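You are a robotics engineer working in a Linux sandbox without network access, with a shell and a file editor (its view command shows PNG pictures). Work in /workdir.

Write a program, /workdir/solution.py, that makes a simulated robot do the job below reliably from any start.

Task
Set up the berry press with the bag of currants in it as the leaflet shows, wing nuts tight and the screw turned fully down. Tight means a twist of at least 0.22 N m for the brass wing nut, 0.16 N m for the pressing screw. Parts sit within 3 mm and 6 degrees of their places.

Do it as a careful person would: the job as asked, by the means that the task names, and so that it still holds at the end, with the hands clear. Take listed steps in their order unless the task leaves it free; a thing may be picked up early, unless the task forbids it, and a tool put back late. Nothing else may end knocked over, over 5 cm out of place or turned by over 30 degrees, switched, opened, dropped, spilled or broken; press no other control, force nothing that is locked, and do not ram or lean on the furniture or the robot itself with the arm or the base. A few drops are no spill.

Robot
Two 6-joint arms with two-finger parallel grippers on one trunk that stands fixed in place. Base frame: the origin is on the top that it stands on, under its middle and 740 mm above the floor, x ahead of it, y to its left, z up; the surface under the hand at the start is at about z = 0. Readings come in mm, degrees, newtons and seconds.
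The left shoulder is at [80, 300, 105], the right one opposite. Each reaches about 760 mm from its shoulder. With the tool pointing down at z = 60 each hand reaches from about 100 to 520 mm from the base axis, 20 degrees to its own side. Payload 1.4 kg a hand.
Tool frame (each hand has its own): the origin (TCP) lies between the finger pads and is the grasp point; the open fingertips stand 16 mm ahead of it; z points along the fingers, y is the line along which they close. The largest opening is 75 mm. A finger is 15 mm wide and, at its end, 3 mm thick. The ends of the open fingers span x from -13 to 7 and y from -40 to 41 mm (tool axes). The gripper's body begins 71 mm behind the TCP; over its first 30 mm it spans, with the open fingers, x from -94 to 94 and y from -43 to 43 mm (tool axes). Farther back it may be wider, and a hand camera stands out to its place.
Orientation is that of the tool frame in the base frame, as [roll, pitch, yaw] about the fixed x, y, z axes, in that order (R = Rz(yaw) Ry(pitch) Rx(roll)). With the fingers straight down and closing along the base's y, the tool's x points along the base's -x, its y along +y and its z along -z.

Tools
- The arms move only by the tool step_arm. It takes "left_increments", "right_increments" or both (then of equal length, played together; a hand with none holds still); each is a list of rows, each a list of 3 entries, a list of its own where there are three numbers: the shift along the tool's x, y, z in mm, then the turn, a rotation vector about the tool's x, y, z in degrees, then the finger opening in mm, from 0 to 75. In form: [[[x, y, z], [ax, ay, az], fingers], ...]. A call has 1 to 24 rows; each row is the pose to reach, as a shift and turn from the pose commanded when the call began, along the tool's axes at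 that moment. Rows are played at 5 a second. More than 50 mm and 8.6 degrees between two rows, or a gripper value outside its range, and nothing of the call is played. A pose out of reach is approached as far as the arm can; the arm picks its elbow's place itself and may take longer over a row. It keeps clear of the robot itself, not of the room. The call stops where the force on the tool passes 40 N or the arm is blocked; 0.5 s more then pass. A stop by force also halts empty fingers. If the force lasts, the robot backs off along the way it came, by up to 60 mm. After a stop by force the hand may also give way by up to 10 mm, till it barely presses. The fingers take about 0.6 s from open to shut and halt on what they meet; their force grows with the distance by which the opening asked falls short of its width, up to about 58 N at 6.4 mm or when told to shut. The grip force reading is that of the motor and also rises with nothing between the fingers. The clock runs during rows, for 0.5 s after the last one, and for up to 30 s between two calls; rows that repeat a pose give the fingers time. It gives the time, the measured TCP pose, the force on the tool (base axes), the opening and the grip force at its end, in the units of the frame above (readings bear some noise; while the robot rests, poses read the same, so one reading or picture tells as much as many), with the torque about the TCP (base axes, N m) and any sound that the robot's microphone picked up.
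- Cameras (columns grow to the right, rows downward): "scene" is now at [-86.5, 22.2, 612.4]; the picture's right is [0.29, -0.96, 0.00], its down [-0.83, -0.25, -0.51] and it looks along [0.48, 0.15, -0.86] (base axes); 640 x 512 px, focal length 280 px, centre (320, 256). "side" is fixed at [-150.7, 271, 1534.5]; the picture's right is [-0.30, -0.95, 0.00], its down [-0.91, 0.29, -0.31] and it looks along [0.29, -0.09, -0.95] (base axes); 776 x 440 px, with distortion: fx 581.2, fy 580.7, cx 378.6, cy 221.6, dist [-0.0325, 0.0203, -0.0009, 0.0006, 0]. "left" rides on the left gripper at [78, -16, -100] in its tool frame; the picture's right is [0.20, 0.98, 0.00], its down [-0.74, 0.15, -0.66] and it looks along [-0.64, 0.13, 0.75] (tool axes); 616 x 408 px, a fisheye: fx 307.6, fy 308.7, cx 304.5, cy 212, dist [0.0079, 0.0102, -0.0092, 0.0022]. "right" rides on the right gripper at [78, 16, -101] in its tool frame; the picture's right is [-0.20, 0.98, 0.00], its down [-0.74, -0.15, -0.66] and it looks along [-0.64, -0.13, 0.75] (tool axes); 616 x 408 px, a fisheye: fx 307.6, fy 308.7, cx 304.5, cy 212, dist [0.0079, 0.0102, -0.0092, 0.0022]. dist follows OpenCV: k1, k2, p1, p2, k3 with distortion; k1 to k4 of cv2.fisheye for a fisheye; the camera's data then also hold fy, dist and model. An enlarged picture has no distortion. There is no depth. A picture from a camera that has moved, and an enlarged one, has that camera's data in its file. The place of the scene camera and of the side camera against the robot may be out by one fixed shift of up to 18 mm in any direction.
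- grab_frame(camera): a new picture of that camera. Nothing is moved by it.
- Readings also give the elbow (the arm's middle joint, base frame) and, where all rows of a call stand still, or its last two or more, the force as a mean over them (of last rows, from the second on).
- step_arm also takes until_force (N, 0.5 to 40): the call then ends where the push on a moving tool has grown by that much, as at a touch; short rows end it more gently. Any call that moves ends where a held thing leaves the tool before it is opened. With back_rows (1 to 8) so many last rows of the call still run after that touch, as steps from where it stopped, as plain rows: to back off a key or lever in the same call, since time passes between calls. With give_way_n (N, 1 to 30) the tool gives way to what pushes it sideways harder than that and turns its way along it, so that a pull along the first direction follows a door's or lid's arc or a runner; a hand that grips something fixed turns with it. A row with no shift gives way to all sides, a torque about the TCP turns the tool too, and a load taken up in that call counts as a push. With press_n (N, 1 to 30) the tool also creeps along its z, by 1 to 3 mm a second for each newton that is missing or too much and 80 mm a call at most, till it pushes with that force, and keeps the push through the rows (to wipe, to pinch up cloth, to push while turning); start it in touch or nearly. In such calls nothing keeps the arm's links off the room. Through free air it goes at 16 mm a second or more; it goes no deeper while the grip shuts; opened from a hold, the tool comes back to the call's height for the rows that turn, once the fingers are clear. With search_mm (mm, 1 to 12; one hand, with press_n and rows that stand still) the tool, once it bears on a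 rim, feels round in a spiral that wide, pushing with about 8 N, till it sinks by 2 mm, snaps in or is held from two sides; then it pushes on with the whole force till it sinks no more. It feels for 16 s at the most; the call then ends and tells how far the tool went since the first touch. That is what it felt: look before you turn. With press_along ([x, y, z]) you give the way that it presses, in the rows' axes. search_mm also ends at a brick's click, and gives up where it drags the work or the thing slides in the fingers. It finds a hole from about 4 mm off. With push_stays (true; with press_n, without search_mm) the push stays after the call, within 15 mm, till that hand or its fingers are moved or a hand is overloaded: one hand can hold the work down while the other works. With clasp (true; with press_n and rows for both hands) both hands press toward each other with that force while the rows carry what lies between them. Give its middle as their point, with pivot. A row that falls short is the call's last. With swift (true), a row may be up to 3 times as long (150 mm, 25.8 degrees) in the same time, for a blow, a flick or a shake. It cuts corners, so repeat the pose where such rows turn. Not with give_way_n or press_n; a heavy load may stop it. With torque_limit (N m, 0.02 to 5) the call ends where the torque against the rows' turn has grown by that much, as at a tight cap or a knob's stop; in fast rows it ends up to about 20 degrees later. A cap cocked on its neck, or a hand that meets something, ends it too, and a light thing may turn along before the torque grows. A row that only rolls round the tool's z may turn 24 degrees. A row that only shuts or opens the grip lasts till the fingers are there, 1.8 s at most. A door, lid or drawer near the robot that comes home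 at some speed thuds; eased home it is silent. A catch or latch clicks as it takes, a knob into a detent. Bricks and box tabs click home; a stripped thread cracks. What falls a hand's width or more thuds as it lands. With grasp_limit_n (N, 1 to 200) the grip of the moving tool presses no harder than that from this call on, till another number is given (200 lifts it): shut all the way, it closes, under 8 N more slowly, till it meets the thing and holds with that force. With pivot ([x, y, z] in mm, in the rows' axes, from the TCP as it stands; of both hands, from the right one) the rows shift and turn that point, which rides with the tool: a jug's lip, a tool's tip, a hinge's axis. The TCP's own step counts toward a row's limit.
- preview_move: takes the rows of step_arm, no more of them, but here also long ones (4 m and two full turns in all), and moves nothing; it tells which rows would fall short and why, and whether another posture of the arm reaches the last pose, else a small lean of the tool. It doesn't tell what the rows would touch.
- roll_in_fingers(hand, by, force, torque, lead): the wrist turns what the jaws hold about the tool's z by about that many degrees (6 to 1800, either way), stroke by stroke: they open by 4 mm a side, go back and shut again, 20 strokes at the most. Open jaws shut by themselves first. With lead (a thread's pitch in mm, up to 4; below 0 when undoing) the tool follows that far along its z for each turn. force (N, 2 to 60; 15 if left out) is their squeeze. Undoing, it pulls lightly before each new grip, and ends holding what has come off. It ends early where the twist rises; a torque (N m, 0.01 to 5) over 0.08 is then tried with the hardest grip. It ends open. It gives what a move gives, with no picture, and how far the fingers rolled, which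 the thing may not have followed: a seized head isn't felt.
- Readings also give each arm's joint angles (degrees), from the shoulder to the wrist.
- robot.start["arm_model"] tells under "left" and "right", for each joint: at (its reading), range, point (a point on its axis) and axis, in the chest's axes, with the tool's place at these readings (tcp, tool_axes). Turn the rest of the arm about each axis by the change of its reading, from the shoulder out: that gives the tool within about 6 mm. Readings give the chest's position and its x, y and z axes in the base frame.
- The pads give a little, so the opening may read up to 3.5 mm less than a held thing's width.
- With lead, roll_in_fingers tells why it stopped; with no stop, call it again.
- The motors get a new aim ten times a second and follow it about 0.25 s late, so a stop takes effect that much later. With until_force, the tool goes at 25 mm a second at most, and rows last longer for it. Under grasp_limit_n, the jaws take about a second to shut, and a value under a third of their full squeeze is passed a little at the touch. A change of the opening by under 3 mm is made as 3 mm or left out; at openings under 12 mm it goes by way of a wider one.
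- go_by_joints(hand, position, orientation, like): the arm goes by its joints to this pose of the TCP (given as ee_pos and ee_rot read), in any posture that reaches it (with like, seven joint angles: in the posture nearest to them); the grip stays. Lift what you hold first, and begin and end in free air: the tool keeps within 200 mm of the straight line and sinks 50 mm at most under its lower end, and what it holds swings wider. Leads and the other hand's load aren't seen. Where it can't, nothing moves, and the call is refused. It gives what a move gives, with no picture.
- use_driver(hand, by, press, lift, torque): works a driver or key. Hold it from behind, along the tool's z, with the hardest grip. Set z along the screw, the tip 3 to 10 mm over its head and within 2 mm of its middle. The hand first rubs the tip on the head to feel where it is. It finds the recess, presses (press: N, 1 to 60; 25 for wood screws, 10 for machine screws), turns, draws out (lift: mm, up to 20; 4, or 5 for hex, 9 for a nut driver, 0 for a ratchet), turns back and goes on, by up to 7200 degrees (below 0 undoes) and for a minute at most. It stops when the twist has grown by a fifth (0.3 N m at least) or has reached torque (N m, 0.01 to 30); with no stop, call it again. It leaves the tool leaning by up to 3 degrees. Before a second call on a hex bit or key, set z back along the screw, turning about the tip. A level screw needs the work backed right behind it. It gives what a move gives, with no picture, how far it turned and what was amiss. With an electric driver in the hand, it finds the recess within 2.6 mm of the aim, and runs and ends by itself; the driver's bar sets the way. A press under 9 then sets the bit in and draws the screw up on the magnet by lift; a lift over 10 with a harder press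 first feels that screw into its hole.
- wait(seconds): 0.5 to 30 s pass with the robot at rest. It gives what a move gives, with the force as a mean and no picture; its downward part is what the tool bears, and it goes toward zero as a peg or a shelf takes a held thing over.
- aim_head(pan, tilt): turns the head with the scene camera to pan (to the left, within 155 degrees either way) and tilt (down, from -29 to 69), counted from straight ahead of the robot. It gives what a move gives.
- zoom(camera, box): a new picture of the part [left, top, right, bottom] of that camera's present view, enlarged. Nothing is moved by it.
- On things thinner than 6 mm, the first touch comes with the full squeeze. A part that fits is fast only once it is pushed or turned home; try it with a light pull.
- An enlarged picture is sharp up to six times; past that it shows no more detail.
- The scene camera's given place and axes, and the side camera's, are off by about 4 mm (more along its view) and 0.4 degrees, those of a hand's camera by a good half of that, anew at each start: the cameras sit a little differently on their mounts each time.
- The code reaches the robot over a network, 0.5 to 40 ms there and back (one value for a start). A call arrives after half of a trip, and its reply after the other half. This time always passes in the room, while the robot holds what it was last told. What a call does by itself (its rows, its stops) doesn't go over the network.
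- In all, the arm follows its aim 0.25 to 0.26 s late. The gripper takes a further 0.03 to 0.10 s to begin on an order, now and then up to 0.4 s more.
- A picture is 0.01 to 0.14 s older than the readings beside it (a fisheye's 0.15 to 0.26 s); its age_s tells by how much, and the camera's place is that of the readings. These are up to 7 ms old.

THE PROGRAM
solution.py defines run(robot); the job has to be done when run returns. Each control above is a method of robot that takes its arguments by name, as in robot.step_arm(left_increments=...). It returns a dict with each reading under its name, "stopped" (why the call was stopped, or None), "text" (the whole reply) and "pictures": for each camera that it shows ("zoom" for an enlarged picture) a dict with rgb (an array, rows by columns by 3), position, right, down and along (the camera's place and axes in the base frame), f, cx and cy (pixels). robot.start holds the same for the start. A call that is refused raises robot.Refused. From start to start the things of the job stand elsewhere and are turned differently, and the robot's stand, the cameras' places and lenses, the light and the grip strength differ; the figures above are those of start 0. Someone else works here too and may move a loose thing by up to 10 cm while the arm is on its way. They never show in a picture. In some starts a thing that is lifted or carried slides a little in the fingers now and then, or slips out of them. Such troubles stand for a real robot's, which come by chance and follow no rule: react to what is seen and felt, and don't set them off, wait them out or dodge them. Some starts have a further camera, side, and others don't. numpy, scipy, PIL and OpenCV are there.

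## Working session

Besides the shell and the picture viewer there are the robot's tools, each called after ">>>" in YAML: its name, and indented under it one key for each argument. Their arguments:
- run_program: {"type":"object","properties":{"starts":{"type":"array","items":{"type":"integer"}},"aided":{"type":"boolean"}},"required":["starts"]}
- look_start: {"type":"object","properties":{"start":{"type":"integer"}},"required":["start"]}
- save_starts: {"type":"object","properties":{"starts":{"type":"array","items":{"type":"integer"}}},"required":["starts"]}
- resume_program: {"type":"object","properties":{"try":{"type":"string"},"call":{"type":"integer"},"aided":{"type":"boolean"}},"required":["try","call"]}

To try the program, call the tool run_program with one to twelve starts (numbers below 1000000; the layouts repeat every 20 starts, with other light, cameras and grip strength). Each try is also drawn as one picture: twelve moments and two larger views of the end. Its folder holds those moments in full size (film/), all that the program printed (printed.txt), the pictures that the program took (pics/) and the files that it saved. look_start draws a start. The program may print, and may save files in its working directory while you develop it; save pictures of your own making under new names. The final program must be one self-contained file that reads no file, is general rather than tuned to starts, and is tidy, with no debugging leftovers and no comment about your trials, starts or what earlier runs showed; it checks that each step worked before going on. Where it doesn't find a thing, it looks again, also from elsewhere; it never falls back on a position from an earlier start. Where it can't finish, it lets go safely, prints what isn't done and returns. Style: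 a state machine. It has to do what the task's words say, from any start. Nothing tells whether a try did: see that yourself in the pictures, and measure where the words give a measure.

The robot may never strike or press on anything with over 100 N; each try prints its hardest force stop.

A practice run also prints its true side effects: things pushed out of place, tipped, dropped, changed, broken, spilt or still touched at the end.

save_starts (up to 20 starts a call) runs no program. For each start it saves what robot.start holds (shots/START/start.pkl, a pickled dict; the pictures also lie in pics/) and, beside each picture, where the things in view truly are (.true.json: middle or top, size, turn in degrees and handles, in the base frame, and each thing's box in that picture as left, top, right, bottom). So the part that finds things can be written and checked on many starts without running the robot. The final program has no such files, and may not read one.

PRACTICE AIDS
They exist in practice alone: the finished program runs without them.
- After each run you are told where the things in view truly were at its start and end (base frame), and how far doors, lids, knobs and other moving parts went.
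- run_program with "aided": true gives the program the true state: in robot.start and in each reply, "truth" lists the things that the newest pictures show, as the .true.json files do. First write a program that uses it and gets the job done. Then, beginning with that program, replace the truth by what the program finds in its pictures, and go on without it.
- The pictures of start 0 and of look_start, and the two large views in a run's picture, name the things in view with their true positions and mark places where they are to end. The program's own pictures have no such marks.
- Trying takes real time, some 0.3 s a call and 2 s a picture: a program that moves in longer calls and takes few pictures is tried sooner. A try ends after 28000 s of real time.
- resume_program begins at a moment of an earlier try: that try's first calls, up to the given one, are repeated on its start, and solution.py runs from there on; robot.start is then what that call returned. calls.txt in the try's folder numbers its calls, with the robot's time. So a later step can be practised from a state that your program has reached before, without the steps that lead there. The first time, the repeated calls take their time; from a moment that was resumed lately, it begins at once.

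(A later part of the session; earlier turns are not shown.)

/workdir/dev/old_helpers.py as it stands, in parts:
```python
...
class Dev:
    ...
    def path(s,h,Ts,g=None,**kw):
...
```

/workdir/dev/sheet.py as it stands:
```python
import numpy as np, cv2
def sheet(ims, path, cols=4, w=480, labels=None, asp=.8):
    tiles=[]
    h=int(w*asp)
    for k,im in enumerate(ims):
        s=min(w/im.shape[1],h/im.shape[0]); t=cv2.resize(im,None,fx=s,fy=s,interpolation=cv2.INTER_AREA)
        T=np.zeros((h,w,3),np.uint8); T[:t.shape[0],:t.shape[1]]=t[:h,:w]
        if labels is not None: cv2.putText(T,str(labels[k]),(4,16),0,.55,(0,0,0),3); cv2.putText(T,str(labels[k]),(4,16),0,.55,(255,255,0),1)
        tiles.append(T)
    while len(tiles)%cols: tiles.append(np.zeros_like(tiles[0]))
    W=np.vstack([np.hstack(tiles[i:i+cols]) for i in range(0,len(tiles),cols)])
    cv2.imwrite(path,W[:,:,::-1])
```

>>> run_program:
  starts: [0,3,10]

```text
start 0: the program ran to its end; ended at 170 s after 113 calls; force stops 0; side effects: none; picture: runs/007_start0/film.png
truly, at the start (base frame, mm): wooden drain grid middle [413.0, 452.0, 8.0], turned -98.0 degrees; stave basket half middle [258.0, 351.0, 45.0], turned 93.0 degrees; stave basket half middle [253.0, 495.0, 45.0], turned 85.0 degrees; brass-headed pin middle [248.0, -223.0, 47.0], turned -80.0 degrees; brass-headed pin middle [258.0, -279.0, 47.0], turned -80.0 degrees; tied bag of currants middle [484.0, 250.0, 37.0], turned 4.0 degrees; green pressing disc middle [298.0, -83.0, 14.0], turned 94.0 degrees; green yoke middle [535.0, -211.0, 9.0], turned -88.0 degrees; brass wing nut middle [68.0, -123.0, 11.0], turned 105.0 degrees; brass wing nut middle [414.0, -279.0, 11.0], turned 6.0 degrees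; pressing screw middle [510.0, -7.0, 10.0], turned -31.0 degrees; pin holder middle [291.0, -245.0, 20.0], turned -80.0 degrees; berry press leaflet middle [703.0, 104.0, 133.0], turned -90.0 degrees
truly, at the end (base frame, mm): wooden drain grid middle [351.0, 151.0, 38.0], turned 87.0 degrees; stave basket half middle [353.0, 118.0, 81.0], turned 90.0 degrees; stave basket half middle [350.0, 176.0, 81.0], turned -90.0 degrees; brass-headed pin middle [248.0, -223.0, 47.0], turned -80.0 degrees; brass-headed pin middle [258.0, -279.0, 47.0], turned -80.0 degrees; tied bag of currants middle [484.0, 250.0, 37.0], turned 4.0 degrees; green pressing disc middle [298.0, -83.0, 14.0], turned 94.0 degrees; green yoke middle [535.0, -211.0, 9.0], turned -88.0 degrees; brass wing nut middle [68.0, -123.0, 11.0], turned 105.0 degrees; brass wing nut middle [414.0, -279.0, 11.0], turned 6.0 degrees; pressing screw middle [510.0, -7.0, 10.0], turned -31.0 degrees; pin holder middle [291.0, -245.0, 20.0], turned -80.0 degrees; berry press leaflet middle [703.0, 104.0, 133.0], turned -90.0 degrees
done ['grid', 'left half', 'right half'] sim 170 wall 202 calls 113

start 3: the program ran to its end; ended at 134 s after 92 calls; force stops 0; side effects: berry half is still touched; picture: runs/007_start3/film.png
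truly, at the start (base frame, mm): wooden drain grid middle [427.0, 254.0, 8.0], turned -73.0 degrees; stave basket half middle [264.0, 232.0, 45.0], turned 56.0 degrees; stave basket half middle [321.0, 458.0, 45.0], turned -28.0 degrees; brass-headed pin middle [192.0, -333.0, 47.0], turned -81.0 degrees; brass-headed pin middle [201.0, -388.0, 47.0], turned -81.0 degrees; tied bag of currants middle [499.0, 80.0, 37.0], turned 71.0 degrees; green pressing disc middle [219.0, -129.0, 14.0], turned -80.0 degrees; green yoke middle [434.0, -194.0, 9.0], turned -106.0 degrees; brass wing nut middle [530.0, -205.0, 11.0], turned -25.0 degrees; brass wing nut middle [207.0, 119.0, 11.0], turned -75.0 degrees; pressing screw middle [308.0, -379.0, 10.0], turned 11.0 degrees; pin holder middle [234.0, -354.0, 20.0], turned -81.0 degrees; berry press leaflet middle [694.0, 48.0, 133.0], turned -86.0 degrees; must basin middle [690.0, 530.0, 43.0], turned -90.0 degrees
truly, at the end (base frame, mm): wooden drain grid middle [350.0, 50.0, 38.0], turned -90.0 degrees; stave basket half middle [264.0, 233.0, 69.0], turned 56.0 degrees; stave basket half middle [350.0, 77.0, 81.0], turned -90.0 degrees; brass-headed pin middle [192.0, -333.0, 47.0], turned -81.0 degrees; brass-headed pin middle [201.0, -388.0, 47.0], turned -81.0 degrees; tied bag of currants middle [499.0, 80.0, 37.0], turned 71.0 degrees; green pressing disc middle [219.0, -129.0, 14.0], turned -80.0 degrees; green yoke middle [434.0, -194.0, 9.0], turned -106.0 degrees; brass wing nut middle [530.0, -205.0, 11.0], turned -25.0 degrees; brass wing nut middle [207.0, 119.0, 11.0], turned -75.0 degrees; pressing screw middle [308.0, -379.0, 10.0], turned 11.0 degrees
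f.hand, self.placing(self.move.track[0])))
    ~~~~~~~~~~~^^^^^^^^^^^^^^^^^^^^^^^^^^^^^^^^^^^^^^^^^^^^^^^^^^^^^^^^^^^^^^^^^^^^^^^^^^^^^^^^
  File "solution.py", line 1128, in go
    raise Trouble(f"there is no clear way for the {hand} arm")
<run_path>.Trouble: there is no clear way for the left arm

done ['grid', 'left half'] sim 134 wall 159 calls 92

start 10: the program ran to its end; ended at 116 s after 76 calls; force stops 0; side effects: none; picture: runs/007_start10/film.png
truly, at the start (base frame, mm): wooden drain grid middle [342.0, 195.0, 8.0], turned 96.0 degrees; stave basket half middle [165.0, 72.0, 45.0], turned -33.0 degrees; stave basket half middle [260.0, 353.0, 45.0], turned 38.0 degrees; brass-headed pin middle [244.0, -353.0, 47.0], turned -107.0 degrees; brass-headed pin middle [228.0, -407.0, 47.0], turned -107.0 degrees; tied bag of currants middle [522.0, 116.0, 37.0], turned 1.0 degrees; green pressing disc middle [158.0, -104.0, 14.0], turned 32.0 degrees; green yoke middle [487.0, -424.0, 9.0], turned 73.0 degrees; brass wing nut middle [323.0, -516.0, 11.0], turned -129.0 degrees; brass wing nut middle [259.0, -274.0, 11.0], turned -137.0 degrees; pressing screw middle [300.0, -399.0, 49.0], turned -107.0 degrees; pin holder middle [273.0, -391.0, 20.0], turned -107.0 degrees; must basin middle [690.0, 430.0, 43.0], turned -90.0 degrees; berry press leaflet middle [691.0, -11.0, 133.0], turned -88.0 degrees
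truly, at the end (base frame, mm): wooden drain grid middle [350.0, -51.0, 38.0], turned 90.0 degrees; stave basket half middle [179.0, 161.0, 45.0], turned -31.0 degrees; stave basket half middle [260.0, 353.0, 45.0], turned 38.0 degrees; brass-headed pin middle [244.0, -353.0, 47.0], turned -107.0 degrees; brass-headed pin middle [228.0, -407.0, 47.0], turned -107.0 degrees; tied bag of currants middle [522.0, 116.0, 37.0], turned 1.0 degrees; green pressing disc middle [158.0, -104.0, 14.0], turned 32.0 degrees; green yoke middle [487.0, -424.0, 9.0], turned 73.0 degrees; brass wing nut middle [323.0, -516.0, 11.0], turned -129.0 degrees; brass wing nut middle [259.0, -274.0, 11.0], turned -137.0 degrees; pressing screw middle [300.0, -399.0, 49.0], turned -107.0 degrees
; job.run()
                          ~~~~~~~^^
  File "solution.py", line 1362, in run
    state = state()
  File "solution.py", line 1523, in f
    try: return f0(s,*a)
                ~~^^^^^^
  File "solution.py", line 1415, in approach
    raise Trouble("not seen")
<run_path>.Trouble: not seen

done ['grid'] sim 116 wall 124 calls 76
```

```bash
cd /workdir/runs/007_start0; cut -c1-230 log.txt | sed -n '14,200p'
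```

```text
[27 21]     see s half 1 OK q0.75 n924 inn 0.4 0.5 -0.2 -0.1 0.1 0.2 | on table 0.4 -0.7 0.0 0.0 0.0 0.2 | at 254.8 520.1 0.0
[27 21]     see s half 2 OK q0.74 n825 inn -0.3 -2.3 -1.1 -0.0 -0.0 -0.0 | on table -2.6 -0.2 0.0 0.0 0.0 -0.0 | at 255.9 376.6 0.0
[27 21]     see s bag OK q0.79 n222 inn 1.3 0.8 -3.5 0.0 0.1 -0.0 | on table -1.6 -0.3 0.0 0.0 0.0 0.0 | at 482.4 249.7 0.0
[27 21]     see s disc OK q0.84 n249 inn -0.7 -1.3 -2.5 -0.0 -0.3 -0.2 | on table -2.3 -1.0 0.0 0.0 0.0 0.0 | at 297.7 -83.0 0.0
[27 21]     see s yoke OK q0.92 n351 inn 1.2 -1.1 -4.4 -0.4 -1.4 -2.2 | on table -3.0 0.2 0.0 0.0 0.0 -1.8 | at 533.0 -209.8 0.0
[27 21]     see s grid OK q0.81 n513 inn -2.3 -3.7 -4.5 -0.2 0.4 -0.0 | on table -0.5 0.5 0.0 0.0 0.0 -0.1 | at 411.5 450.5 0.0
[27 21]     see s screw OK q0.77 n172 inn 4.9 -3.8 -2.8 0.1 -2.6 -0.5 | on table 1.7 -0.2 0.0 0.0 0.0 -2.8 | at 531.7 30.6 6.6
[27 21]     see s nut 1 OK q0.84 n86 inn 2.2 -0.3 -1.7 0.8 0.2 5.4 | on table 0.8 0.6 0.0 0.0 0.0 5.3 | at 412.8 -277.4 0.0
[27 21]     see s nut 2 OK q0.88 n77 inn 2.5 -0.4 -2.0 0.7 0.3 5.6 | on table 0.8 0.5 0.0 0.0 0.0 5.5 | at 412.8 -277.5 0.0
[27 21] == calibrate | grid None  wall 39
[28 38]   > step_arm r 24r 541.1 376.0 -464.2 | -64.8 33.5 -71.8 g75  @ 501.4 -330.6 182.2 F 5.1 -0.7 1.8 M [-0.04, 0.01, -0.05] gap 75.1 0.0  right joints allow a turn about the tool's z of: [90.0, -150.0]
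[29 41]   > step_arm r 12r 383.5 220.1 -73.3 | -15.9 34.5 -34.6 g75  @ 287.4 61.7 202.6 F 2.1 1.2 1.2 M [0.01, -0.04, 0.06] gap 75.1 0.1  right joints allow a turn about the tool's z of: [70.0, -160.0]
[30 41]     see r press OK q0.67 n842 inn -10.6 -0.9 -1.9 -0.6 1.0 1.2 | on table -0.4 0.0 0.0 0.0 0.0 0.0 | at 349.6 150.0 0.0
[31 45]   > step_arm r 18r -44.5 -0.2 -6.3 | 25.3 2.5 -119.5 g75  @ 328.4 66.0 212.5 F -0.5 -3.6 -2.9 M [0.03, 0.02, -0.03] gap 75.1 0.2  right joints allow a turn about the tool's z of: [190.0, -50.0]
[32 45]     see r press OK q0.68 n662 inn 4.3 -5.9 -3.8 -0.1 -0.3 0.1 | on table -0.4 0.0 0.0 0.0 0.0 0.0 | at 349.7 150.0 0.0
[33 47]   > step_arm r 7r -48.5 27.8 -5.4 | 16.1 23.2 -17.0 g75  @ 277.1 88.4 207.6 F 0.5 3.0 1.8 M [-0.05, 0.0, 0.02] gap 75.1 0.0  right joints allow a turn about the tool's z of: [190.0, -50.0]
[34 47]     see r press OK q0.70 n671 inn 0.3 -1.1 -0.7 -0.0 -0.1 -0.0 | on table -0.4 0.0 0.0 0.0 0.0 0.0 | at 349.7 150.0 0.0
[35 52]   > step_arm r 21r -16.7 6.5 -11.0 | -47.1 13.6 135.5 g75  @ 259.4 94.4 205.2 F 1.2 3.0 2.0 M [-0.02, 0.0, 0.05] gap 75.1 0.1  right joints allow a turn about the tool's z of: [60.0, -180.0]
[36 52]     see r press OK q0.69 n818 inn -0.2 0.9 -0.6 0.1 0.1 -0.2 | on table -0.4 0.0 0.0 0.0 0.0 0.0 | at 349.7 150.0 0.0
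[37 54]   > step_arm r 7r -39.7 -32.8 -3.8 | -19.3 22.6 20.2 g75  @ 298.8 60.3 203.4 F 3.4 2.6 2.3 M [-0.04, 0.01, 0.01] gap 75.1 0.0  right joints allow a turn about the tool's z of: [50.0, -180.0]
[38 54]     see r press OK q0.65 n759 inn -0.5 0.7 1.0 -0.0 -0.0 0.1 | on table -0.4 0.0 0.0 0.0 0.0 0.0 | at 349.7 150.0 0.0
[39 60]   > step_arm r 24r -14.4 -669.9 -459.1 | 19.4 -78.1 62.9 g75  @ 186.5 -739.9 167.7 F 0.7 0.5 -0.6 M [0.04, -0.02, -0.02] gap 75.1 0.1  right joints allow a turn about the tool's z of: [100.0, -140.0]
[40 62]   > step_arm r 11r -15.5 -377.8 -144.6 | 35.1 -15.1 20.1 g75  @ -215.0 -696.1 179.1 F 1.0 2.0 0.6 M [0.03, -0.05, -0.05] gap 75.1 0.0  right joints allow a turn about the tool's z of: [120.0, -120.0]
[41 68]   > step_arm l 24r 501.3 -109.0 -453.1 | 63.7 36.0 112.1 g75  @ 261.9 204.5 199.7 F 2.5 -0.8 1.9 M [0.01, -0.03, -0.03] gap 75.1 0.1  left joints allow a turn about the tool's z of: [140.0, -110.0]
[42 68]     see l press OK q0.69 n813 inn -0.4 -6.0 0.9 -0.2 -1.7 -1.6 | on table -0.4 0.0 0.0 0.0 0.0 0.0 | at 349.6 150.0 0.0
[43 70]   > step_arm l 8r 20.3 -75.0 17.8 | -6.6 -13.4 -41.0 g75  @ 241.0 126.8 201.9 F 1.0 -2.4 1.4 M [0.01, 0.04, -0.01] gap 75.1 0.1  left joints allow a turn about the tool's z of: [220.0, -30.0]
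[44 70]     see l press OK q0.67 n837 inn 1.1 -1.5 0.5 -0.3 0.2 0.0 | on table -0.4 0.0 0.0 0.0 0.0 0.0 | at 349.6 150.0 0.0
[45 72]   > step_arm l 7r -46.2 33.7 -2.5 | 19.4 20.4 -18.7 g75  @ 251.7 183.4 201.4 F 1.9 0.6 2.2 M [0.03, 0.03, -0.01] gap 75.1 0.0  left joints allow a turn about the tool's z of: [200.0, -50.0]
[46 72]     see l press OK q0.67 n846 inn 0.0 1.7 1.5 0.1 -0.5 -0.1 | on table -0.5 0.0 0.0 0.0 0.0 0.0 | at 349.6 150.0 0.0
[47 77]   > step_arm l 23r -66.4 -40.1 -8.4 | -29.0 13.5 150.8 g75  @ 316.7 223.3 211.8 F 1.8 -0.1 2.0 M [-0.04, -0.03, 0.01] gap 75.1 0.0  left joints allow a turn about the tool's z of: [40.0, -200.0]
[48 77]     see l press OK q0.64 n637 inn -0.6 -0.1 -0.2 0.4 -0.0 -0.2 | on table -0.5 0.0 0.0 0.0 0.0 0.0 | at 349.6 150.0 0.0
[49 80]   > step_arm l 8r -41.2 -29.3 -10.8 | -18.4 15.8 32.8 g75  @ 283.0 186.2 218.7 F -0.2 0.0 0.5 M [-0.04, 0.04, 0.02] gap 75.1 0.2  left joints allow a turn about the tool's z of: [40.0, -210.0]
[50 80]     see l press OK q0.68 n702 inn -0.5 -0.7 0.1 -0.2 0.1 -0.2 | on table -0.5 0.0 0.0 0.0 0.0 0.0 | at 349.6 150.0 -0.0
[50 80] == plan | grid None  wall 85
[50 80] == approach | grid grid left lean 8 w56.7 cost 2.7 final True wall 85
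[51 85]   > step_arm l 24r 202.7 -56.6 162.5 | 8.0 47.5 -164.2 g71  @ 433.3 386.2 130.5 F -4.2 -1.7 -1.5 M [0.07, 0.05, 0.03] gap 71.0 0.0  left joints allow a turn about the tool's z of: [160.0, -80.0]
[52 87]   > step_arm l 5r -27.8 30.7 71.5 | -5.5 6.6 -26.8 g71  @ 437.0 441.6 69.4 F -6.0 -2.0 -1.9 M [0.03, 0.0, -0.04] gap 71.0 0.1  left joints allow a turn about the tool's z of: [180.0, -60.0]
[53 87]     see l grid OK q0.67 n870 inn -3.4 3.6 -8.3 0.3 1.6 -0.2 | on table 0.3 1.9 0.0 0.0 0.0 -0.2 | at 412.3 451.9 0.0
[53 87] == grasp | grid grid  wall 91
[54 88]   > step_arm l 5r -0.1 3.1 32.0 | -1.1 -0.1 0.5 g71  @ 437.4 445.5 38.2 F 0.4 0.3 1.6 M [0.03, 0.0, 0.02] gap 71.0 0.1  left joints allow a turn about the tool's z of: [180.0, -60.0]
[55 88]     see l grid OK q0.63 n825 inn -1.3 1.8 0.5 0.4 0.0 0.1 | on table 0.0 2.2 0.0 0.0 0.0 -0.1 | at 412.0 452.2 0.0
[56 90]   > step_arm l 4r -1.5 3.7 15.9 | -0.5 -0.6 0.2 g71  @ 435.1 449.0 22.9 F 1.0 0.3 1.0 M [-0.04, -0.03, 0.02] gap 71.0 0.0  left joints allow a turn about the tool's z of: [180.0, -60.0]
[57 90]     see l grid OK q0.61 n849 inn -0.5 0.1 0.3 -0.1 -0.0 0.2 | on table 0.0 2.2 0.0 0.0 0.0 -0.1 | at 412.0 452.2 0.0
[58 91]   > step_arm l 2r -0.9 1.0 0.1 | -0.1 -0.0 0.2 g71  @ 433.9 450.2 22.6 F 0.4 -0.7 0.3 M [-0.06, -0.03, 0.01] gap 71.0 0.0  left joints allow a turn about the tool's z of: [180.0, -60.0]
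[59 93]   > step_arm l 3r 0.0 0.0 0.0 | 0.0 0.0 0.0 g0 {'grasp_limit_n': 30} @ 433.3 451.4 22.1 F 2.7 0.4 2.2 M [-0.03, -0.03, 0.0] gap 55.1 27.8  left joints allow a turn about the tool's z of: [180.0, -60.0]
[60 94]   > step_arm l 4r -4.0 -0.3 -24.7 | 0.0 -0.0 -0.0 g0  @ 434.1 451.4 44.7 F 1.1 0.2 -3.2 M [0.03, -0.03, -0.03] gap 55.1 28.0  left joints allow a turn about the tool's z of: [180.0, -60.0]
[61 94]     see l grid OK q0.60 n826 inn 0.6 0.5 -0.3 0.2 0.1 -0.1 | on left -0.8 -0.2 0.5 0.1 -0.0 -0.1 | at 411.8 453.2 22.4
[61 94] == carry | grid grid  wall 100
[62 100]   > step_arm l 24r 273.2 20.7 -164.6 | 32.0 -16.0 149.3 g0  @ 363.1 163.3 163.8 F 0.4 -0.7 1.0 M [0.05, 0.06, -0.02] gap 55.1 28.1  left joints allow a turn about the tool's z of: [70.0, -170.0]
[63 102]   > step_arm l 4r 12.1 -50.3 63.4 | 13.5 5.3 17.3 g0  @ 329.4 145.1 91.5 F 1.1 0.7 0.9 M [0.02, 0.05, 0.05] gap 55.1 28.1  left joints allow a turn about the tool's z of: [50.0, -190.0]
[64 102]     see l grid OK q0.63 n823 inn -0.4 -0.7 0.6 -0.8 -0.4 0.1 | on left -1.5 -0.0 1.3 -0.2 0.7 0.0 | press 0.8 0.3 68.5 0.3 -1.0 180.0
[64 102]     see l press OK q0.71 n312 inn -0.5 -0.3 1.3 -0.3 -0.3 -0.1 | on table -0.8 -0.0 0.0 0.0 0.0 0.0 | at 349.3 150.0 0.0
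[64 102] == fit | grid grid  wall 111
[65 104]   > step_arm l 6r 4.1 -2.0 29.1 | -0.5 -0.9 0.1 g0  @ 328.0 143.7 62.2 F 0.2 -1.0 1.2 M [0.04, 0.01, 0.01] gap 55.1 28.1  left joints allow a turn about the tool's z of: [50.0, -190.0]
[66 104]     see l grid OK q0.70 n823 inn -0.1 -0.3 -0.1 0.4 -0.3 -0.2 | on left -1.9 0.1 1.4 -0.4 0.4 -0.0 | press 0.0 -0.6 38.0 0.6 0.6 179.7
[66 104]     see l press OK q0.71 n315 inn 0.2 1.0 0.3 0.3 -0.0 0.3 | on table -0.8 -0.0 0.0 0.0 0.0 0.0 | at 349.3 150.0 0.0
[67 105]   > step_arm l 3r 3.0 -0.3 9.7 | -0.5 0.7 -0.5 g0  @ 328.2 143.5 53.3 F 2.7 -1.3 6.6 M [-0.02, 0.21, 0.0] gap 55.1 27.9  left joints allow a turn about the tool's z of: [60.0, -190.0]
[68 105]     see l grid OK q0.72 n829 inn 0.1 -0.3 0.0 0.4 -0.1 -0.1 | on left -1.9 0.0 1.2 -0.5 -0.0 -0.1 | press 0.2 -1.5 29.1 -0.0 1.3 179.6
[68 105]     see l press OK q0.69 n308 inn -0.1 -0.3 -0.1 0.0 -0.0 -0.0 | on table -0.8 -0.0 0.0 0.0 0.0 0.0 | at 349.3 150.0 0.0
[68 105] == release | grid grid  wall 117
[69 107]   > step_arm l 1r 0.0 0.0 0.0 | 0.0 0.0 0.0 g71  @ 334.3 142.5 54.8 F 1.7 0.1 2.3 M [0.05, 0.02, -0.03] gap 70.2 0.1  left joints allow a turn about the tool's z of: [60.0, -190.0]
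[70 108]   > step_arm l 5r -3.6 1.9 -39.9 | -0.0 0.0 0.0 g71  @ 328.9 147.9 90.4 F 0.8 -1.0 -1.6 M [-0.01, -0.03, 0.0] gap 71.0 0.0  left joints allow a turn about the tool's z of: [50.0, -190.0]
[71 108]     see l grid OK q0.77 n798 inn 5.7 -3.1 0.9 0.4 0.4 -1.1 | on press 2.5 -0.0 0.4 -0.4 -0.5 -1.8 | press 2.5 -0.0 28.3 -0.7 0.7 178.2
[71 108]     see l press OK q0.70 n363 inn 1.4 0.5 0.1 -0.3 -0.1 0.2 | on table -0.8 -0.0 0.0 0.0 0.0 0.0 | at 349.3 150.0 0.0
[71 108] == plan | left half grid  wall 120
[71 108] == approach | left half half 1 left lean 16 w6.4 cost 1.9 final True wall 121
[72 114]   > step_arm l 24r 278.1 -60.6 -95.0 | -38.1 -4.5 -163.6 g22  @ 276.1 438.2 135.1 F -2.8 -2.4 -3.6 M [-0.02, -0.04, -0.02] gap 22.1 0.0  left joints allow a turn about the tool's z of: [170.0, -70.0]
[73 116]   > step_arm l 7r -33.3 75.2 -1.2 | -15.9 -2.4 -38.9 g22  @ 210.7 487.3 140.3 F -0.2 -1.6 -2.8 M [0.05, -0.02, -0.02] gap 22.1 0.0  left joints allow a turn about the tool's z of: [200.0, -50.0]
[74 116]     see l half 1 OK q0.71 n684 inn -1.9 -1.0 -1.1 0.4 -0.3 0.6 | on table 0.5 1.0 0.0 0.0 0.0 0.7 | at 254.7 521.8 0.0
[74 116] == grasp | left half half 1  wall 127
[75 118]   > step_arm l 5r 0.6 0.8 25.3 | 0.0 0.4 -0.2 g22  @ 205.1 494.3 118.2 F 0.0 -1.4 0.1 M [0.03, 0.03, 0.04] gap 22.1 0.0  left joints allow a turn about the tool's z of: [200.0, -50.0]
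[76 118]     see l half 1 OK q0.68 n650 inn -0.4 0.5 -0.3 0.3 0.0 -0.2 | on table 0.4 1.0 0.0 0.0 0.0 0.6 | at 254.7 521.8 0.0
[77 119]   > step_arm l 4r 4.5 -1.3 17.6 | 0.6 0.2 0.6 g22  @ 206.4 495.4 98.7 F 0.2 -0.2 0.2 M [0.02, -0.03, 0.02] gap 22.1 0.0  left joints allow a turn about the tool's z of: [200.0, -50.0]
[78 119]     see l half 1 OK q0.70 n710 inn 0.6 0.4 -0.9 0.1 0.1 -0.3 | on table 0.5 0.9 0.0 0.0 0.0 0.5 | at 254.8 521.7 0.0
[79 121]   > step_arm l 3r 0.0 0.0 0.0 | 0.0 0.0 0.0 g0 {'grasp_limit_n': 30} @ 206.7 495.6 98.6 F 0.6 0.3 0.7 M [0.0, -0.08, 0.03] gap 6.5 31.7  left joints allow a turn about the tool's z of: [200.0, -50.0]
[80 123]   > step_arm l 4r -7.1 -0.5 -24.0 | 0.0 0.0 0.0 g0  @ 206.7 494.4 121.6 F -0.2 0.0 -3.1 M [0.04, 0.06, -0.03] gap 6.5 32.2  left joints allow a turn about the tool's z of: [200.0, -50.0]
[81 123]     see l half 1 OK q0.70 n652 inn -0.1 -0.3 0.4 -0.2 0.1 0.3 | on left 0.1 0.1 1.4 0.1 -0.3 0.3 | at 254.3 520.9 22.8
[81 123] == carry | left half half 1  wall 135
[82 130]   > step_arm l 24r 235.0 -80.4 -297.7 | 75.6 -43.2 142.3 g0  @ 416.2 253.5 335.4 F -1.6 1.4 -4.9 M [-0.04, -0.02, -0.01] gap 6.5 32.2  left joints allow a turn about the tool's z of: [70.0, -170.0]
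[83 132]   > step_arm l 8r 64.5 -132.9 113.4 | 30.0 21.2 0.4 g0  @ 404.1 187.9 166.7 F -4.4 1.8 -4.8 M [-0.05, -0.08, -0.02] gap 6.5 31.8  left joints allow a turn about the tool's z of: [80.0, -160.0]
[84 132]     see l half 1 OK q0.69 n615 inn 0.4 -0.9 -2.9 -1.1 0.9 0.1 | on left -0.6 0.5 -0.6 0.5 -1.7 0.3 | press 10.6 5.4 65.9 -2.8 -0.9 89.2
[84 132]     see l press OK q0.77 n242 inn -0.1 -1.4 0.9 0.1 -0.0 -0.3 | on table -0.5 -0.1 0.0 0.0 0.0 0.0 | at 349.5 149.9 0.0
[84 132]     see l grid OK q0.76 n200 inn 0.2 1.7 -1.4 -0.4 0.8 1.1 | on press 1.1 -0.5 0.2 -0.2 -0.4 -1.9 | press 1.1 -0.5 28.1 -0.6 0.4 178.1
[84 132] == fit | left half half 1  wall 147
[85 134]   > step_arm l 5r 3.8 -10.4 18.4 | 1.2 2.3 -0.9 g0  @ 396.5 180.5 147.7 F 0.3 1.0 -0.6 M [0.0, -0.05, -0.02] gap 6.5 31.2  left joints allow a turn about the tool's z of: [80.0, -160.0]
[86 134]     see l half 1 OK q0.69 n640 inn 0.5 -0.2 -0.1 -0.0 0.1 -0.1 | on left -1.1 0.7 -0.6 0.5 -1.8 0.3 | press -0.5 1.2 47.6 -0.2 0.3 89.9
[86 134]     see l press OK q0.76 n241 inn -0.3 0.9 -0.2 0.0 -0.1 0.2 | on table -0.6 -0.1 0.0 0.0 0.0 0.0 | at 349.5 149.9 0.0
[86 134]     see l grid OK q0.75 n254 inn -0.2 1.6 -1.8 -0.2 0.4 0.6 | on press 1.2 -0.8 -0.1 -0.3 -0.4 -1.8 | press 1.2 -0.8 27.8 -0.6 0.4 178.1
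[87 135]   > step_arm l 4r 3.1 -0.8 13.9 | -0.3 0.2 -0.2 g0  @ 395.8 179.0 135.1 F 1.8 0.8 5.3 M [-0.16, -0.1, -0.03] gap 6.5 31.9  left joints allow a turn about the tool's z of: [80.0, -160.0]
[88 135]     see l half 1 OK q0.69 n637 inn 0.3 -0.3 -0.0 -0.1 -0.0 0.1 | on left -1.1 0.8 -0.5 0.6 -1.8 0.3 | press -0.5 -0.3 35.1 -0.0 -0.0 89.9
[88 135]     see l press OK q0.77 n232 inn -0.2 -0.3 -0.4 0.1 -0.0 0.2 | on table -0.6 -0.1 0.0 0.0 0.0 0.0 | at 349.5 149.9 0.0
[88 135]     see l grid OK q0.78 n285 inn 0.2 0.4 0.0 -0.9 -0.1 0.1 | on press 1.1 -0.8 -0.1 -0.2 -0.4 -1.9 | press 1.1 -0.8 27.8 -0.6 0.4 178.1
[88 135] == release | left half half 1  wall 153
[89 137]   > step_arm l 1r 0.0 0.0 0.0 | 0.0 0.0 0.0 g22  @ 396.1 179.4 135.5 F -0.3 0.5 -0.2 M [0.02, -0.01, -0.03] gap 22.4 0.0  left joints allow a turn about the tool's z of: [80.0, -160.0]
[90 139]   > step_arm l 5r -5.8 0.8 -39.5 | -0.0 0.0 0.0 g22  @ 393.2 183.5 172.3 F 3.1 -1.2 2.4 M [0.01, 0.0, 0.01] gap 22.4 0.0  left joints allow a turn about the tool's z of: [80.0, -160.0]
[91 139]     see l half 1 OK q0.66 n624 inn 1.1 0.5 1.9 -0.1 0.0 0.3 | on press 0.0 0.9 1.1 -0.0 -0.2 0.1 | press 0.0 0.9 34.5 -0.1 -0.1 90.1
[91 139]     see l press OK q0.76 n247 inn -0.0 1.1 -0.5 0.1 -0.0 0.3 | on table -0.6 -0.1 0.0 0.0 0.0 0.0 | at 349.4 149.9 0.0
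[91 139]     see l grid OK q0.79 n335 inn 0.0 0.3 -0.5 -0.4 0.2 0.1 | on press 1.1 -0.8 -0.1 -0.2 -0.4 -1.9 | press 1.1 -0.8 27.8 -0.6 0.3 178.1
[91 139] == plan | right half half 1  wall 157
[91 139] == approach | right half half 2 left lean 24 w6.4 cost 1.5 final True wall 157
[92 141]   > step_arm l 9r 225.1 -65.2 -30.0 | -10.3 -8.4 -24.1 g22  @ 217.8 338.7 140.2 F 1.0 0.6 2.2 M [0.05, 0.02, 0.0] gap 22.4 0.0  left joints allow a turn about the tool's z of: [70.0, -200.0]
[93 141]     see l half 2 OK q0.67 n855 inn -0.2 0.4 -1.0 0.5 -0.2 0.2 | on table -2.4 0.6 0.0 0.0 0.0 0.1 | at 256.0 377.4 0.0
[93 141] == grasp | right half half 2  wall 160
[94 143]   > step_arm l 5r 4.9 -0.9 24.0 | 0.3 -0.6 0.5 g22  @ 221.3 335.5 117.0 F 0.2 1.3 2.9 M [-0.04, 0.02, -0.02] gap 22.4 0.1  left joints allow a turn about the tool's z of: [70.0, -200.0]
[95 143]     see l half 2 OK q0.66 n814 inn 0.5 -0.2 -0.6 0.3 0.1 -0.1 | on table -2.6 0.4 0.0 0.0 0.0 0.1 | at 255.9 377.2 0.0
[96 144]   > step_arm l 4r 3.4 -0.4 17.0 | -0.2 -0.2 -0.1 g22  @ 224.9 332.3 100.2 F 0.1 1.8 1.6 M [-0.06, 0.01, 0.0] gap 22.4 0.1  left joints allow a turn about the tool's z of: [70.0, -180.0]
[97 144]     see l half 2 OK q0.67 n760 inn -0.3 0.5 -0.2 -0.1 -0.0 -0.1 | on table -2.4 0.5 0.0 0.0 0.0 0.0 | at 256.0 377.3 0.0
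[98 146]   > step_arm l 2r 0.4 1.5 -0.3 | -0.2 0.2 -0.2 g22  @ 225.2 334.0 99.8 F 0.4 -1.4 -0.9 M [-0.03, 0.0, 0.01] gap 22.4 0.1  left joints allow a turn about the tool's z of: [70.0, -190.0]
[99 147]   > step_arm l 3r 0.0 -0.0 0.0 | 0.0 0.0 0.0 g0 {'grasp_limit_n': 30} @ 225.3 334.5 99.7 F 1.4 0.4 0.5 M [-0.02, -0.03, -0.02] gap 6.5 41.8  left joints allow a turn about the tool's z of: [70.0, -190.0]
[100 149]   > step_arm l 4r -10.7 0.8 -22.5 | 0.0 0.0 -0.0 g0  @ 224.4 334.1 124.1 F -0.1 -1.0 -3.5 M [-0.02, 0.02, -0.02] gap 6.5 41.9  left joints allow a turn about the tool's z of: [70.0, -190.0]
[101 149]     see l half 2 OK q0.66 n719 inn -0.5 -0.5 0.5 0.2 0.1 0.1 | on left -0.4 0.0 1.1 0.2 -0.0 0.1 | at 254.2 377.8 24.3
[101 149] == carry | right half half 2  wall 168
[102 158]   > step_arm l 24r -302.2 -75.6 -158.7 | -6.2 -51.1 -2.3 g0  @ 355.4 156.5 387.9 F -1.6 1.4 -4.9 M [0.02, -0.02, 0.05] gap 6.5 42.2  left joints allow a turn about the tool's z of: [110.0, -120.0]
[103 161]   > step_arm l 10r 208.6 -101.2 50.9 | 10.6 48.8 2.5 g0  @ 320.7 78.2 172.2 F -2.0 2.2 -3.5 M [-0.02, -0.01, 0.0] gap 6.5 42.4  left joints allow a turn about the tool's z of: [130.0, -110.0]
[104 161]     see l half 2 OK q0.62 n719 inn 0.1 -0.6 0.0 -0.2 -0.3 0.0 | on left -0.8 -0.1 1.2 -0.1 0.0 0.1 | press 6.5 -24.0 70.7 -0.1 -1.3 -90.0
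[104 161]     see l press OK q0.76 n214 inn -1.4 0.1 -0.5 0.1 0.1 0.1 | on table -0.5 -0.1 0.0 0.0 0.0 0.0 | at 349.5 149.9 0.0
[104 161]     see l grid OK q0.77 n269 inn -1.1 -0.9 -0.6 0.5 -0.1 -0.4 | on press 1.2 -0.6 0.1 -0.3 -0.3 -1.9 | press 1.2 -0.6 28.0 -0.5 0.4 178.1
[104 161]     see l half 1 OK q0.66 n714 inn -0.7 0.4 0.0 0.1 0.1 -0.1 | on press 0.0 -0.5 1.5 -0.1 -0.1 -0.2 | press 0.0 -0.5 34.9 -0.2 0.0 89.8
[104 161] == fit | right half half 2  wall 187
[105 164]   > step_arm l 8r 23.2 -0.9 30.3 | -0.2 1.4 0.0 g0  @ 313.8 80.6 136.3 F 0.9 -0.6 7.2 M [0.01, 0.05, -0.03] gap 6.5 42.2  left joints allow a turn about the tool's z of: [130.0, -110.0]
[106 164]     see l half 2 OK q0.58 n722 inn -0.1 0.5 0.2 0.2 0.1 0.0 | on left -0.5 -0.0 1.2 0.0 -0.1 0.1 | press -0.5 -19.7 35.5 0.1 -0.1 -90.0
[106 164]     see l press OK q0.75 n241 inn 0.0 0.6 -0.1 -0.1 -0.4 -0.1 | on table -0.5 -0.1 0.0 0.0 0.0 0.0 | at 349.5 149.9 0.0
[106 164]     see l grid OK q0.84 n224 inn -2.2 0.8 -1.9 -1.3 0.7 0.8 | on press 1.2 -0.6 0.2 -0.2 -0.3 -1.9 | press 1.2 -0.6 28.1 -0.5 0.3 178.1
[106 164]     see l half 1 OK q0.66 n891 inn -0.3 0.4 0.3 0.2 -0.1 -0.1 | on press -0.1 -0.6 1.5 -0.1 -0.0 -0.2 | press -0.1 -0.6 34.9 -0.1 0.0 89.8
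[107 165]   > step_arm l 3r 5.3 8.9 -0.9 | -0.1 -0.1 0.1 g0  @ 316.6 84.7 136.2 F 0.5 -3.9 7.6 M [0.21, 0.11, 0.06] gap 6.5 41.8  left joints allow a turn about the tool's z of: [130.0, -120.0]
[108 165]     see l half 2 OK q0.59 n710 inn -1.1 -0.1 0.4 -0.4 1.3 0.4 | on left -0.4 0.0 1.5 0.6 0.9 0.4 | press 1.6 -16.9 35.1 -0.5 -0.3 -89.6
[108 165]     see l press OK q0.75 n241 inn 0.4 1.9 0.2 0.1 -0.2 0.2 | on table -0.6 -0.1 0.0 0.0 0.0 0.0 | at 349.5 149.9 0.0
[108 165]     see l grid OK q0.83 n200 inn -3.4 -0.0 -3.1 -1.2 0.9 0.8 | on press 1.2 -0.6 0.2 -0.1 -0.3 -1.9 | press 1.2 -0.6 28.1 -0.4 0.2 178.1
[108 165]     see l half 1 OK q0.62 n884 inn 0.2 0.1 -0.0 0.2 -0.2 0.2 | on press -0.2 -0.5 1.5 -0.0 0.0 -0.2 | press -0.2 -0.5 34.9 -0.0 0.0 89.8
[109 167]   > step_arm l 5r 10.9 14.2 -3.5 | -0.6 0.2 0.5 g0  @ 318.4 97.5 136.3 F 1.9 -4.5 7.7 M [0.13, 0.23, 0.02] gap 6.5 42.2  left joints allow a turn about the tool's z of: [120.0, -120.0]
[110 167]     see l half 2 OK q0.62 n642 inn -0.3 -0.3 -0.7 -0.6 0.3 0.1 | on left -0.5 0.1 1.0 0.6 1.6 0.5 | press 3.2 -6.4 34.6 -0.6 -0.7 -90.0
[110 167]     see l press OK q0.77 n276 inn -0.2 0.7 -0.3 0.1 -0.1 0.1 | on table -0.6 -0.1 0.0 0.0 0.0 0.0 | at 349.5 149.9 0.0
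[110 167]     see l grid OK q0.87 n71 inn -1.7 -0.5 -1.9 -1.7 0.7 3.0 | on press 1.2 -0.5 0.3 -0.1 -0.3 -1.9 | press 1.2 -0.5 28.2 -0.4 0.2 178.1
[110 167]     see l half 1 OK q0.62 n822 inn 0.1 -0.3 -0.0 0.1 -0.0 0.2 | on press -0.1 -0.5 1.5 -0.0 0.0 -0.2 | press -0.1 -0.5 34.9 0.0 0.0 89.8
[110 167] == release | right half half 2  wall 197
[111 169]   > step_arm l 1r 0.0 0.0 0.0 | 0.0 0.0 0.0 g22  @ 318.0 96.3 136.8 F -0.3 -0.5 -0.3 M [0.01, 0.01, 0.0] gap 22.4 0.0  left hand out of reach, approached as far as the arm can: row 1 (row 1: the arm can't take that pose 
[112 170]   > step_arm l 5r -10.3 -0.2 -38.6 | -0.0 0.0 0.0 g22  @ 309.2 113.6 170.2 F 1.1 -1.4 -1.0 M [0.0, -0.06, 0.0] gap 22.4 0.1  left joints allow a turn about the tool's z of: [120.0, -120.0]
[113 170]     see l half 2 OK q0.65 n725 inn -1.8 -0.3 2.4 0.1 -0.5 0.1 | on press 2.9 -7.8 1.3 -0.5 -0.1 -0.1 | press 2.9 -7.8 34.7 -0.3 -0.5 -90.1
[113 170]     see l press OK q0.78 n314 inn -0.7 -1.4 0.4 -0.3 -0.1 -0.1 | on table -0.6 -0.1 0.0 0.0 0.0 0.0 | at 349.5 149.9 0.0
[113 170]     see l grid OK q0.79 n150 inn -1.9 -0.1 -2.3 -0.5 0.3 -0.4 | on press 1.2 -0.5 0.3 -0.1 -0.3 -1.9 | press 1.2 -0.5 28.2 -0.4 0.1 178.1
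[113 170]     see l half 1 OK q0.66 n811 inn -0.2 -0.0 0.2 0.0 0.0 0.0 | on press -0.1 -0.5 1.5 -0.0 0.1 -0.2 | press -0.1 -0.5 34.9 0.0 0.1 89.8
[113 170] == plan | front pin half 2  wall 202
```

View /workdir/runs/007_start0/film.png

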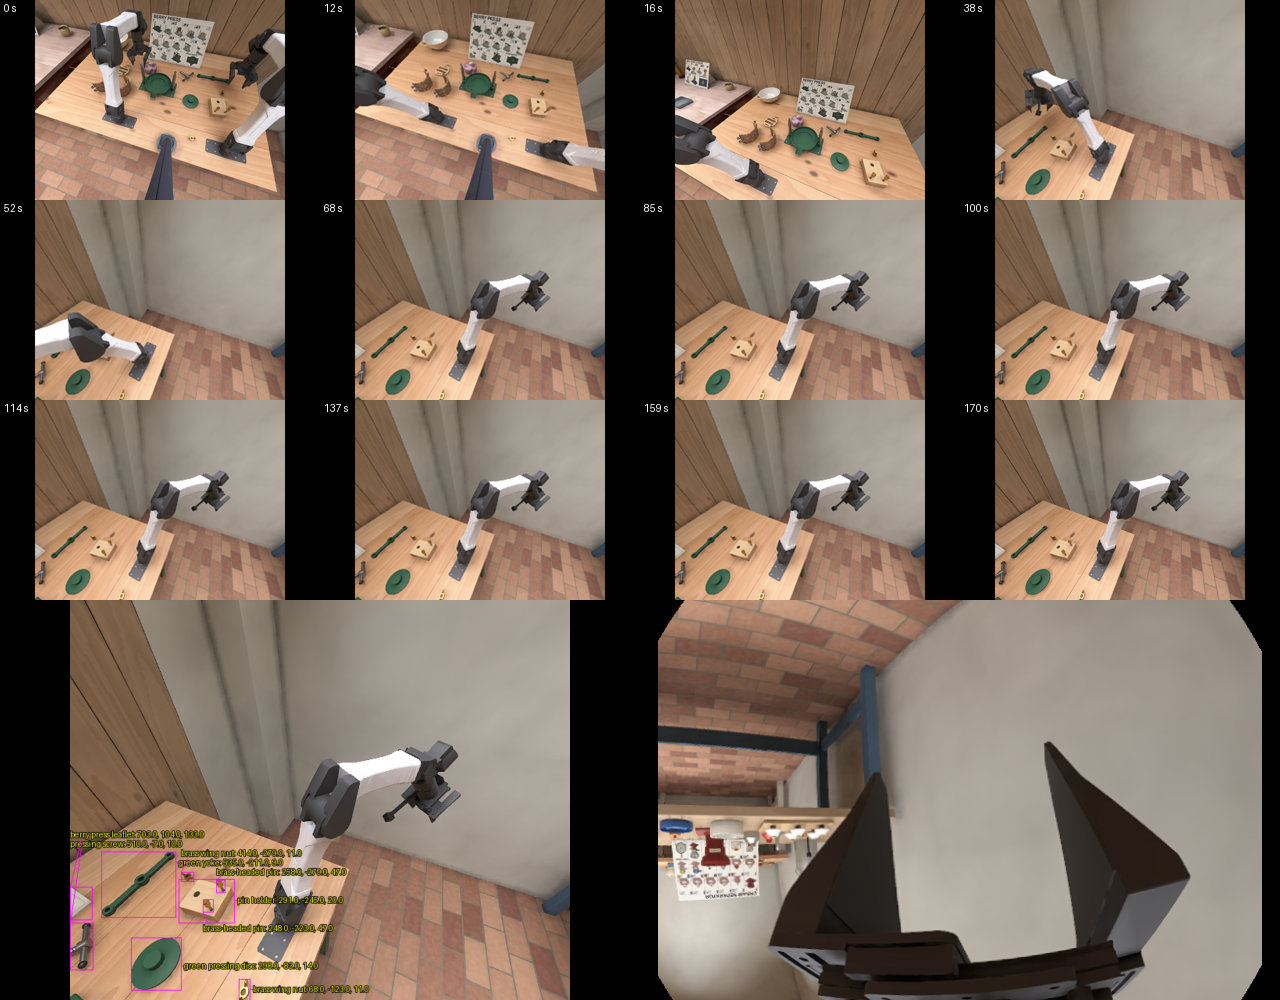

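```bash
cd /workdir/runs/007_start0; grep "out of reach" log.txt | cut -c100-700; cat > /workdir/dev/ov.py <<'E'
import sys,glob,cv2,os
sys.path.insert(0,'/workdir/dev')
from sheet import sheet
d=sys.argv[1]; d=d if os.path.isdir(d) else '/workdir/runs/'+d; fs=[]
cols=3; w=616
for a in sys.argv[2:]:
    if a.startswith('c='): cols=int(a[2:]); continue
    if a.startswith('w='): w=int(a[2:]); continue
    n,_,k=a.partition(':')
    fs+=sorted(glob.glob(f'{d}/ov/{int(n):04d}_{k}*.jpg'))[:1]
sheet([cv2.imread(f)[:,:,::-1] for f in fs],'/workdir/m.png',min(cols,len(fs)),w,[os.path.basename(f) for f in fs],asp=408/616)
E
python3 /workdir/dev/ov.py 007_start0 42:press 57:grid 68:grid 88:half1 110:half2 113:half2
```

```text
.01, 0.01, 0.0] gap 22.4 0.0  left hand out of reach, approached as far as the arm can: row 1 (row 1: the arm can't take that pose from this posture; short by 0.0 mm and 3.0 degrees) / left joints allow a turn about the tool's z of: [120.0, -120.0]
```

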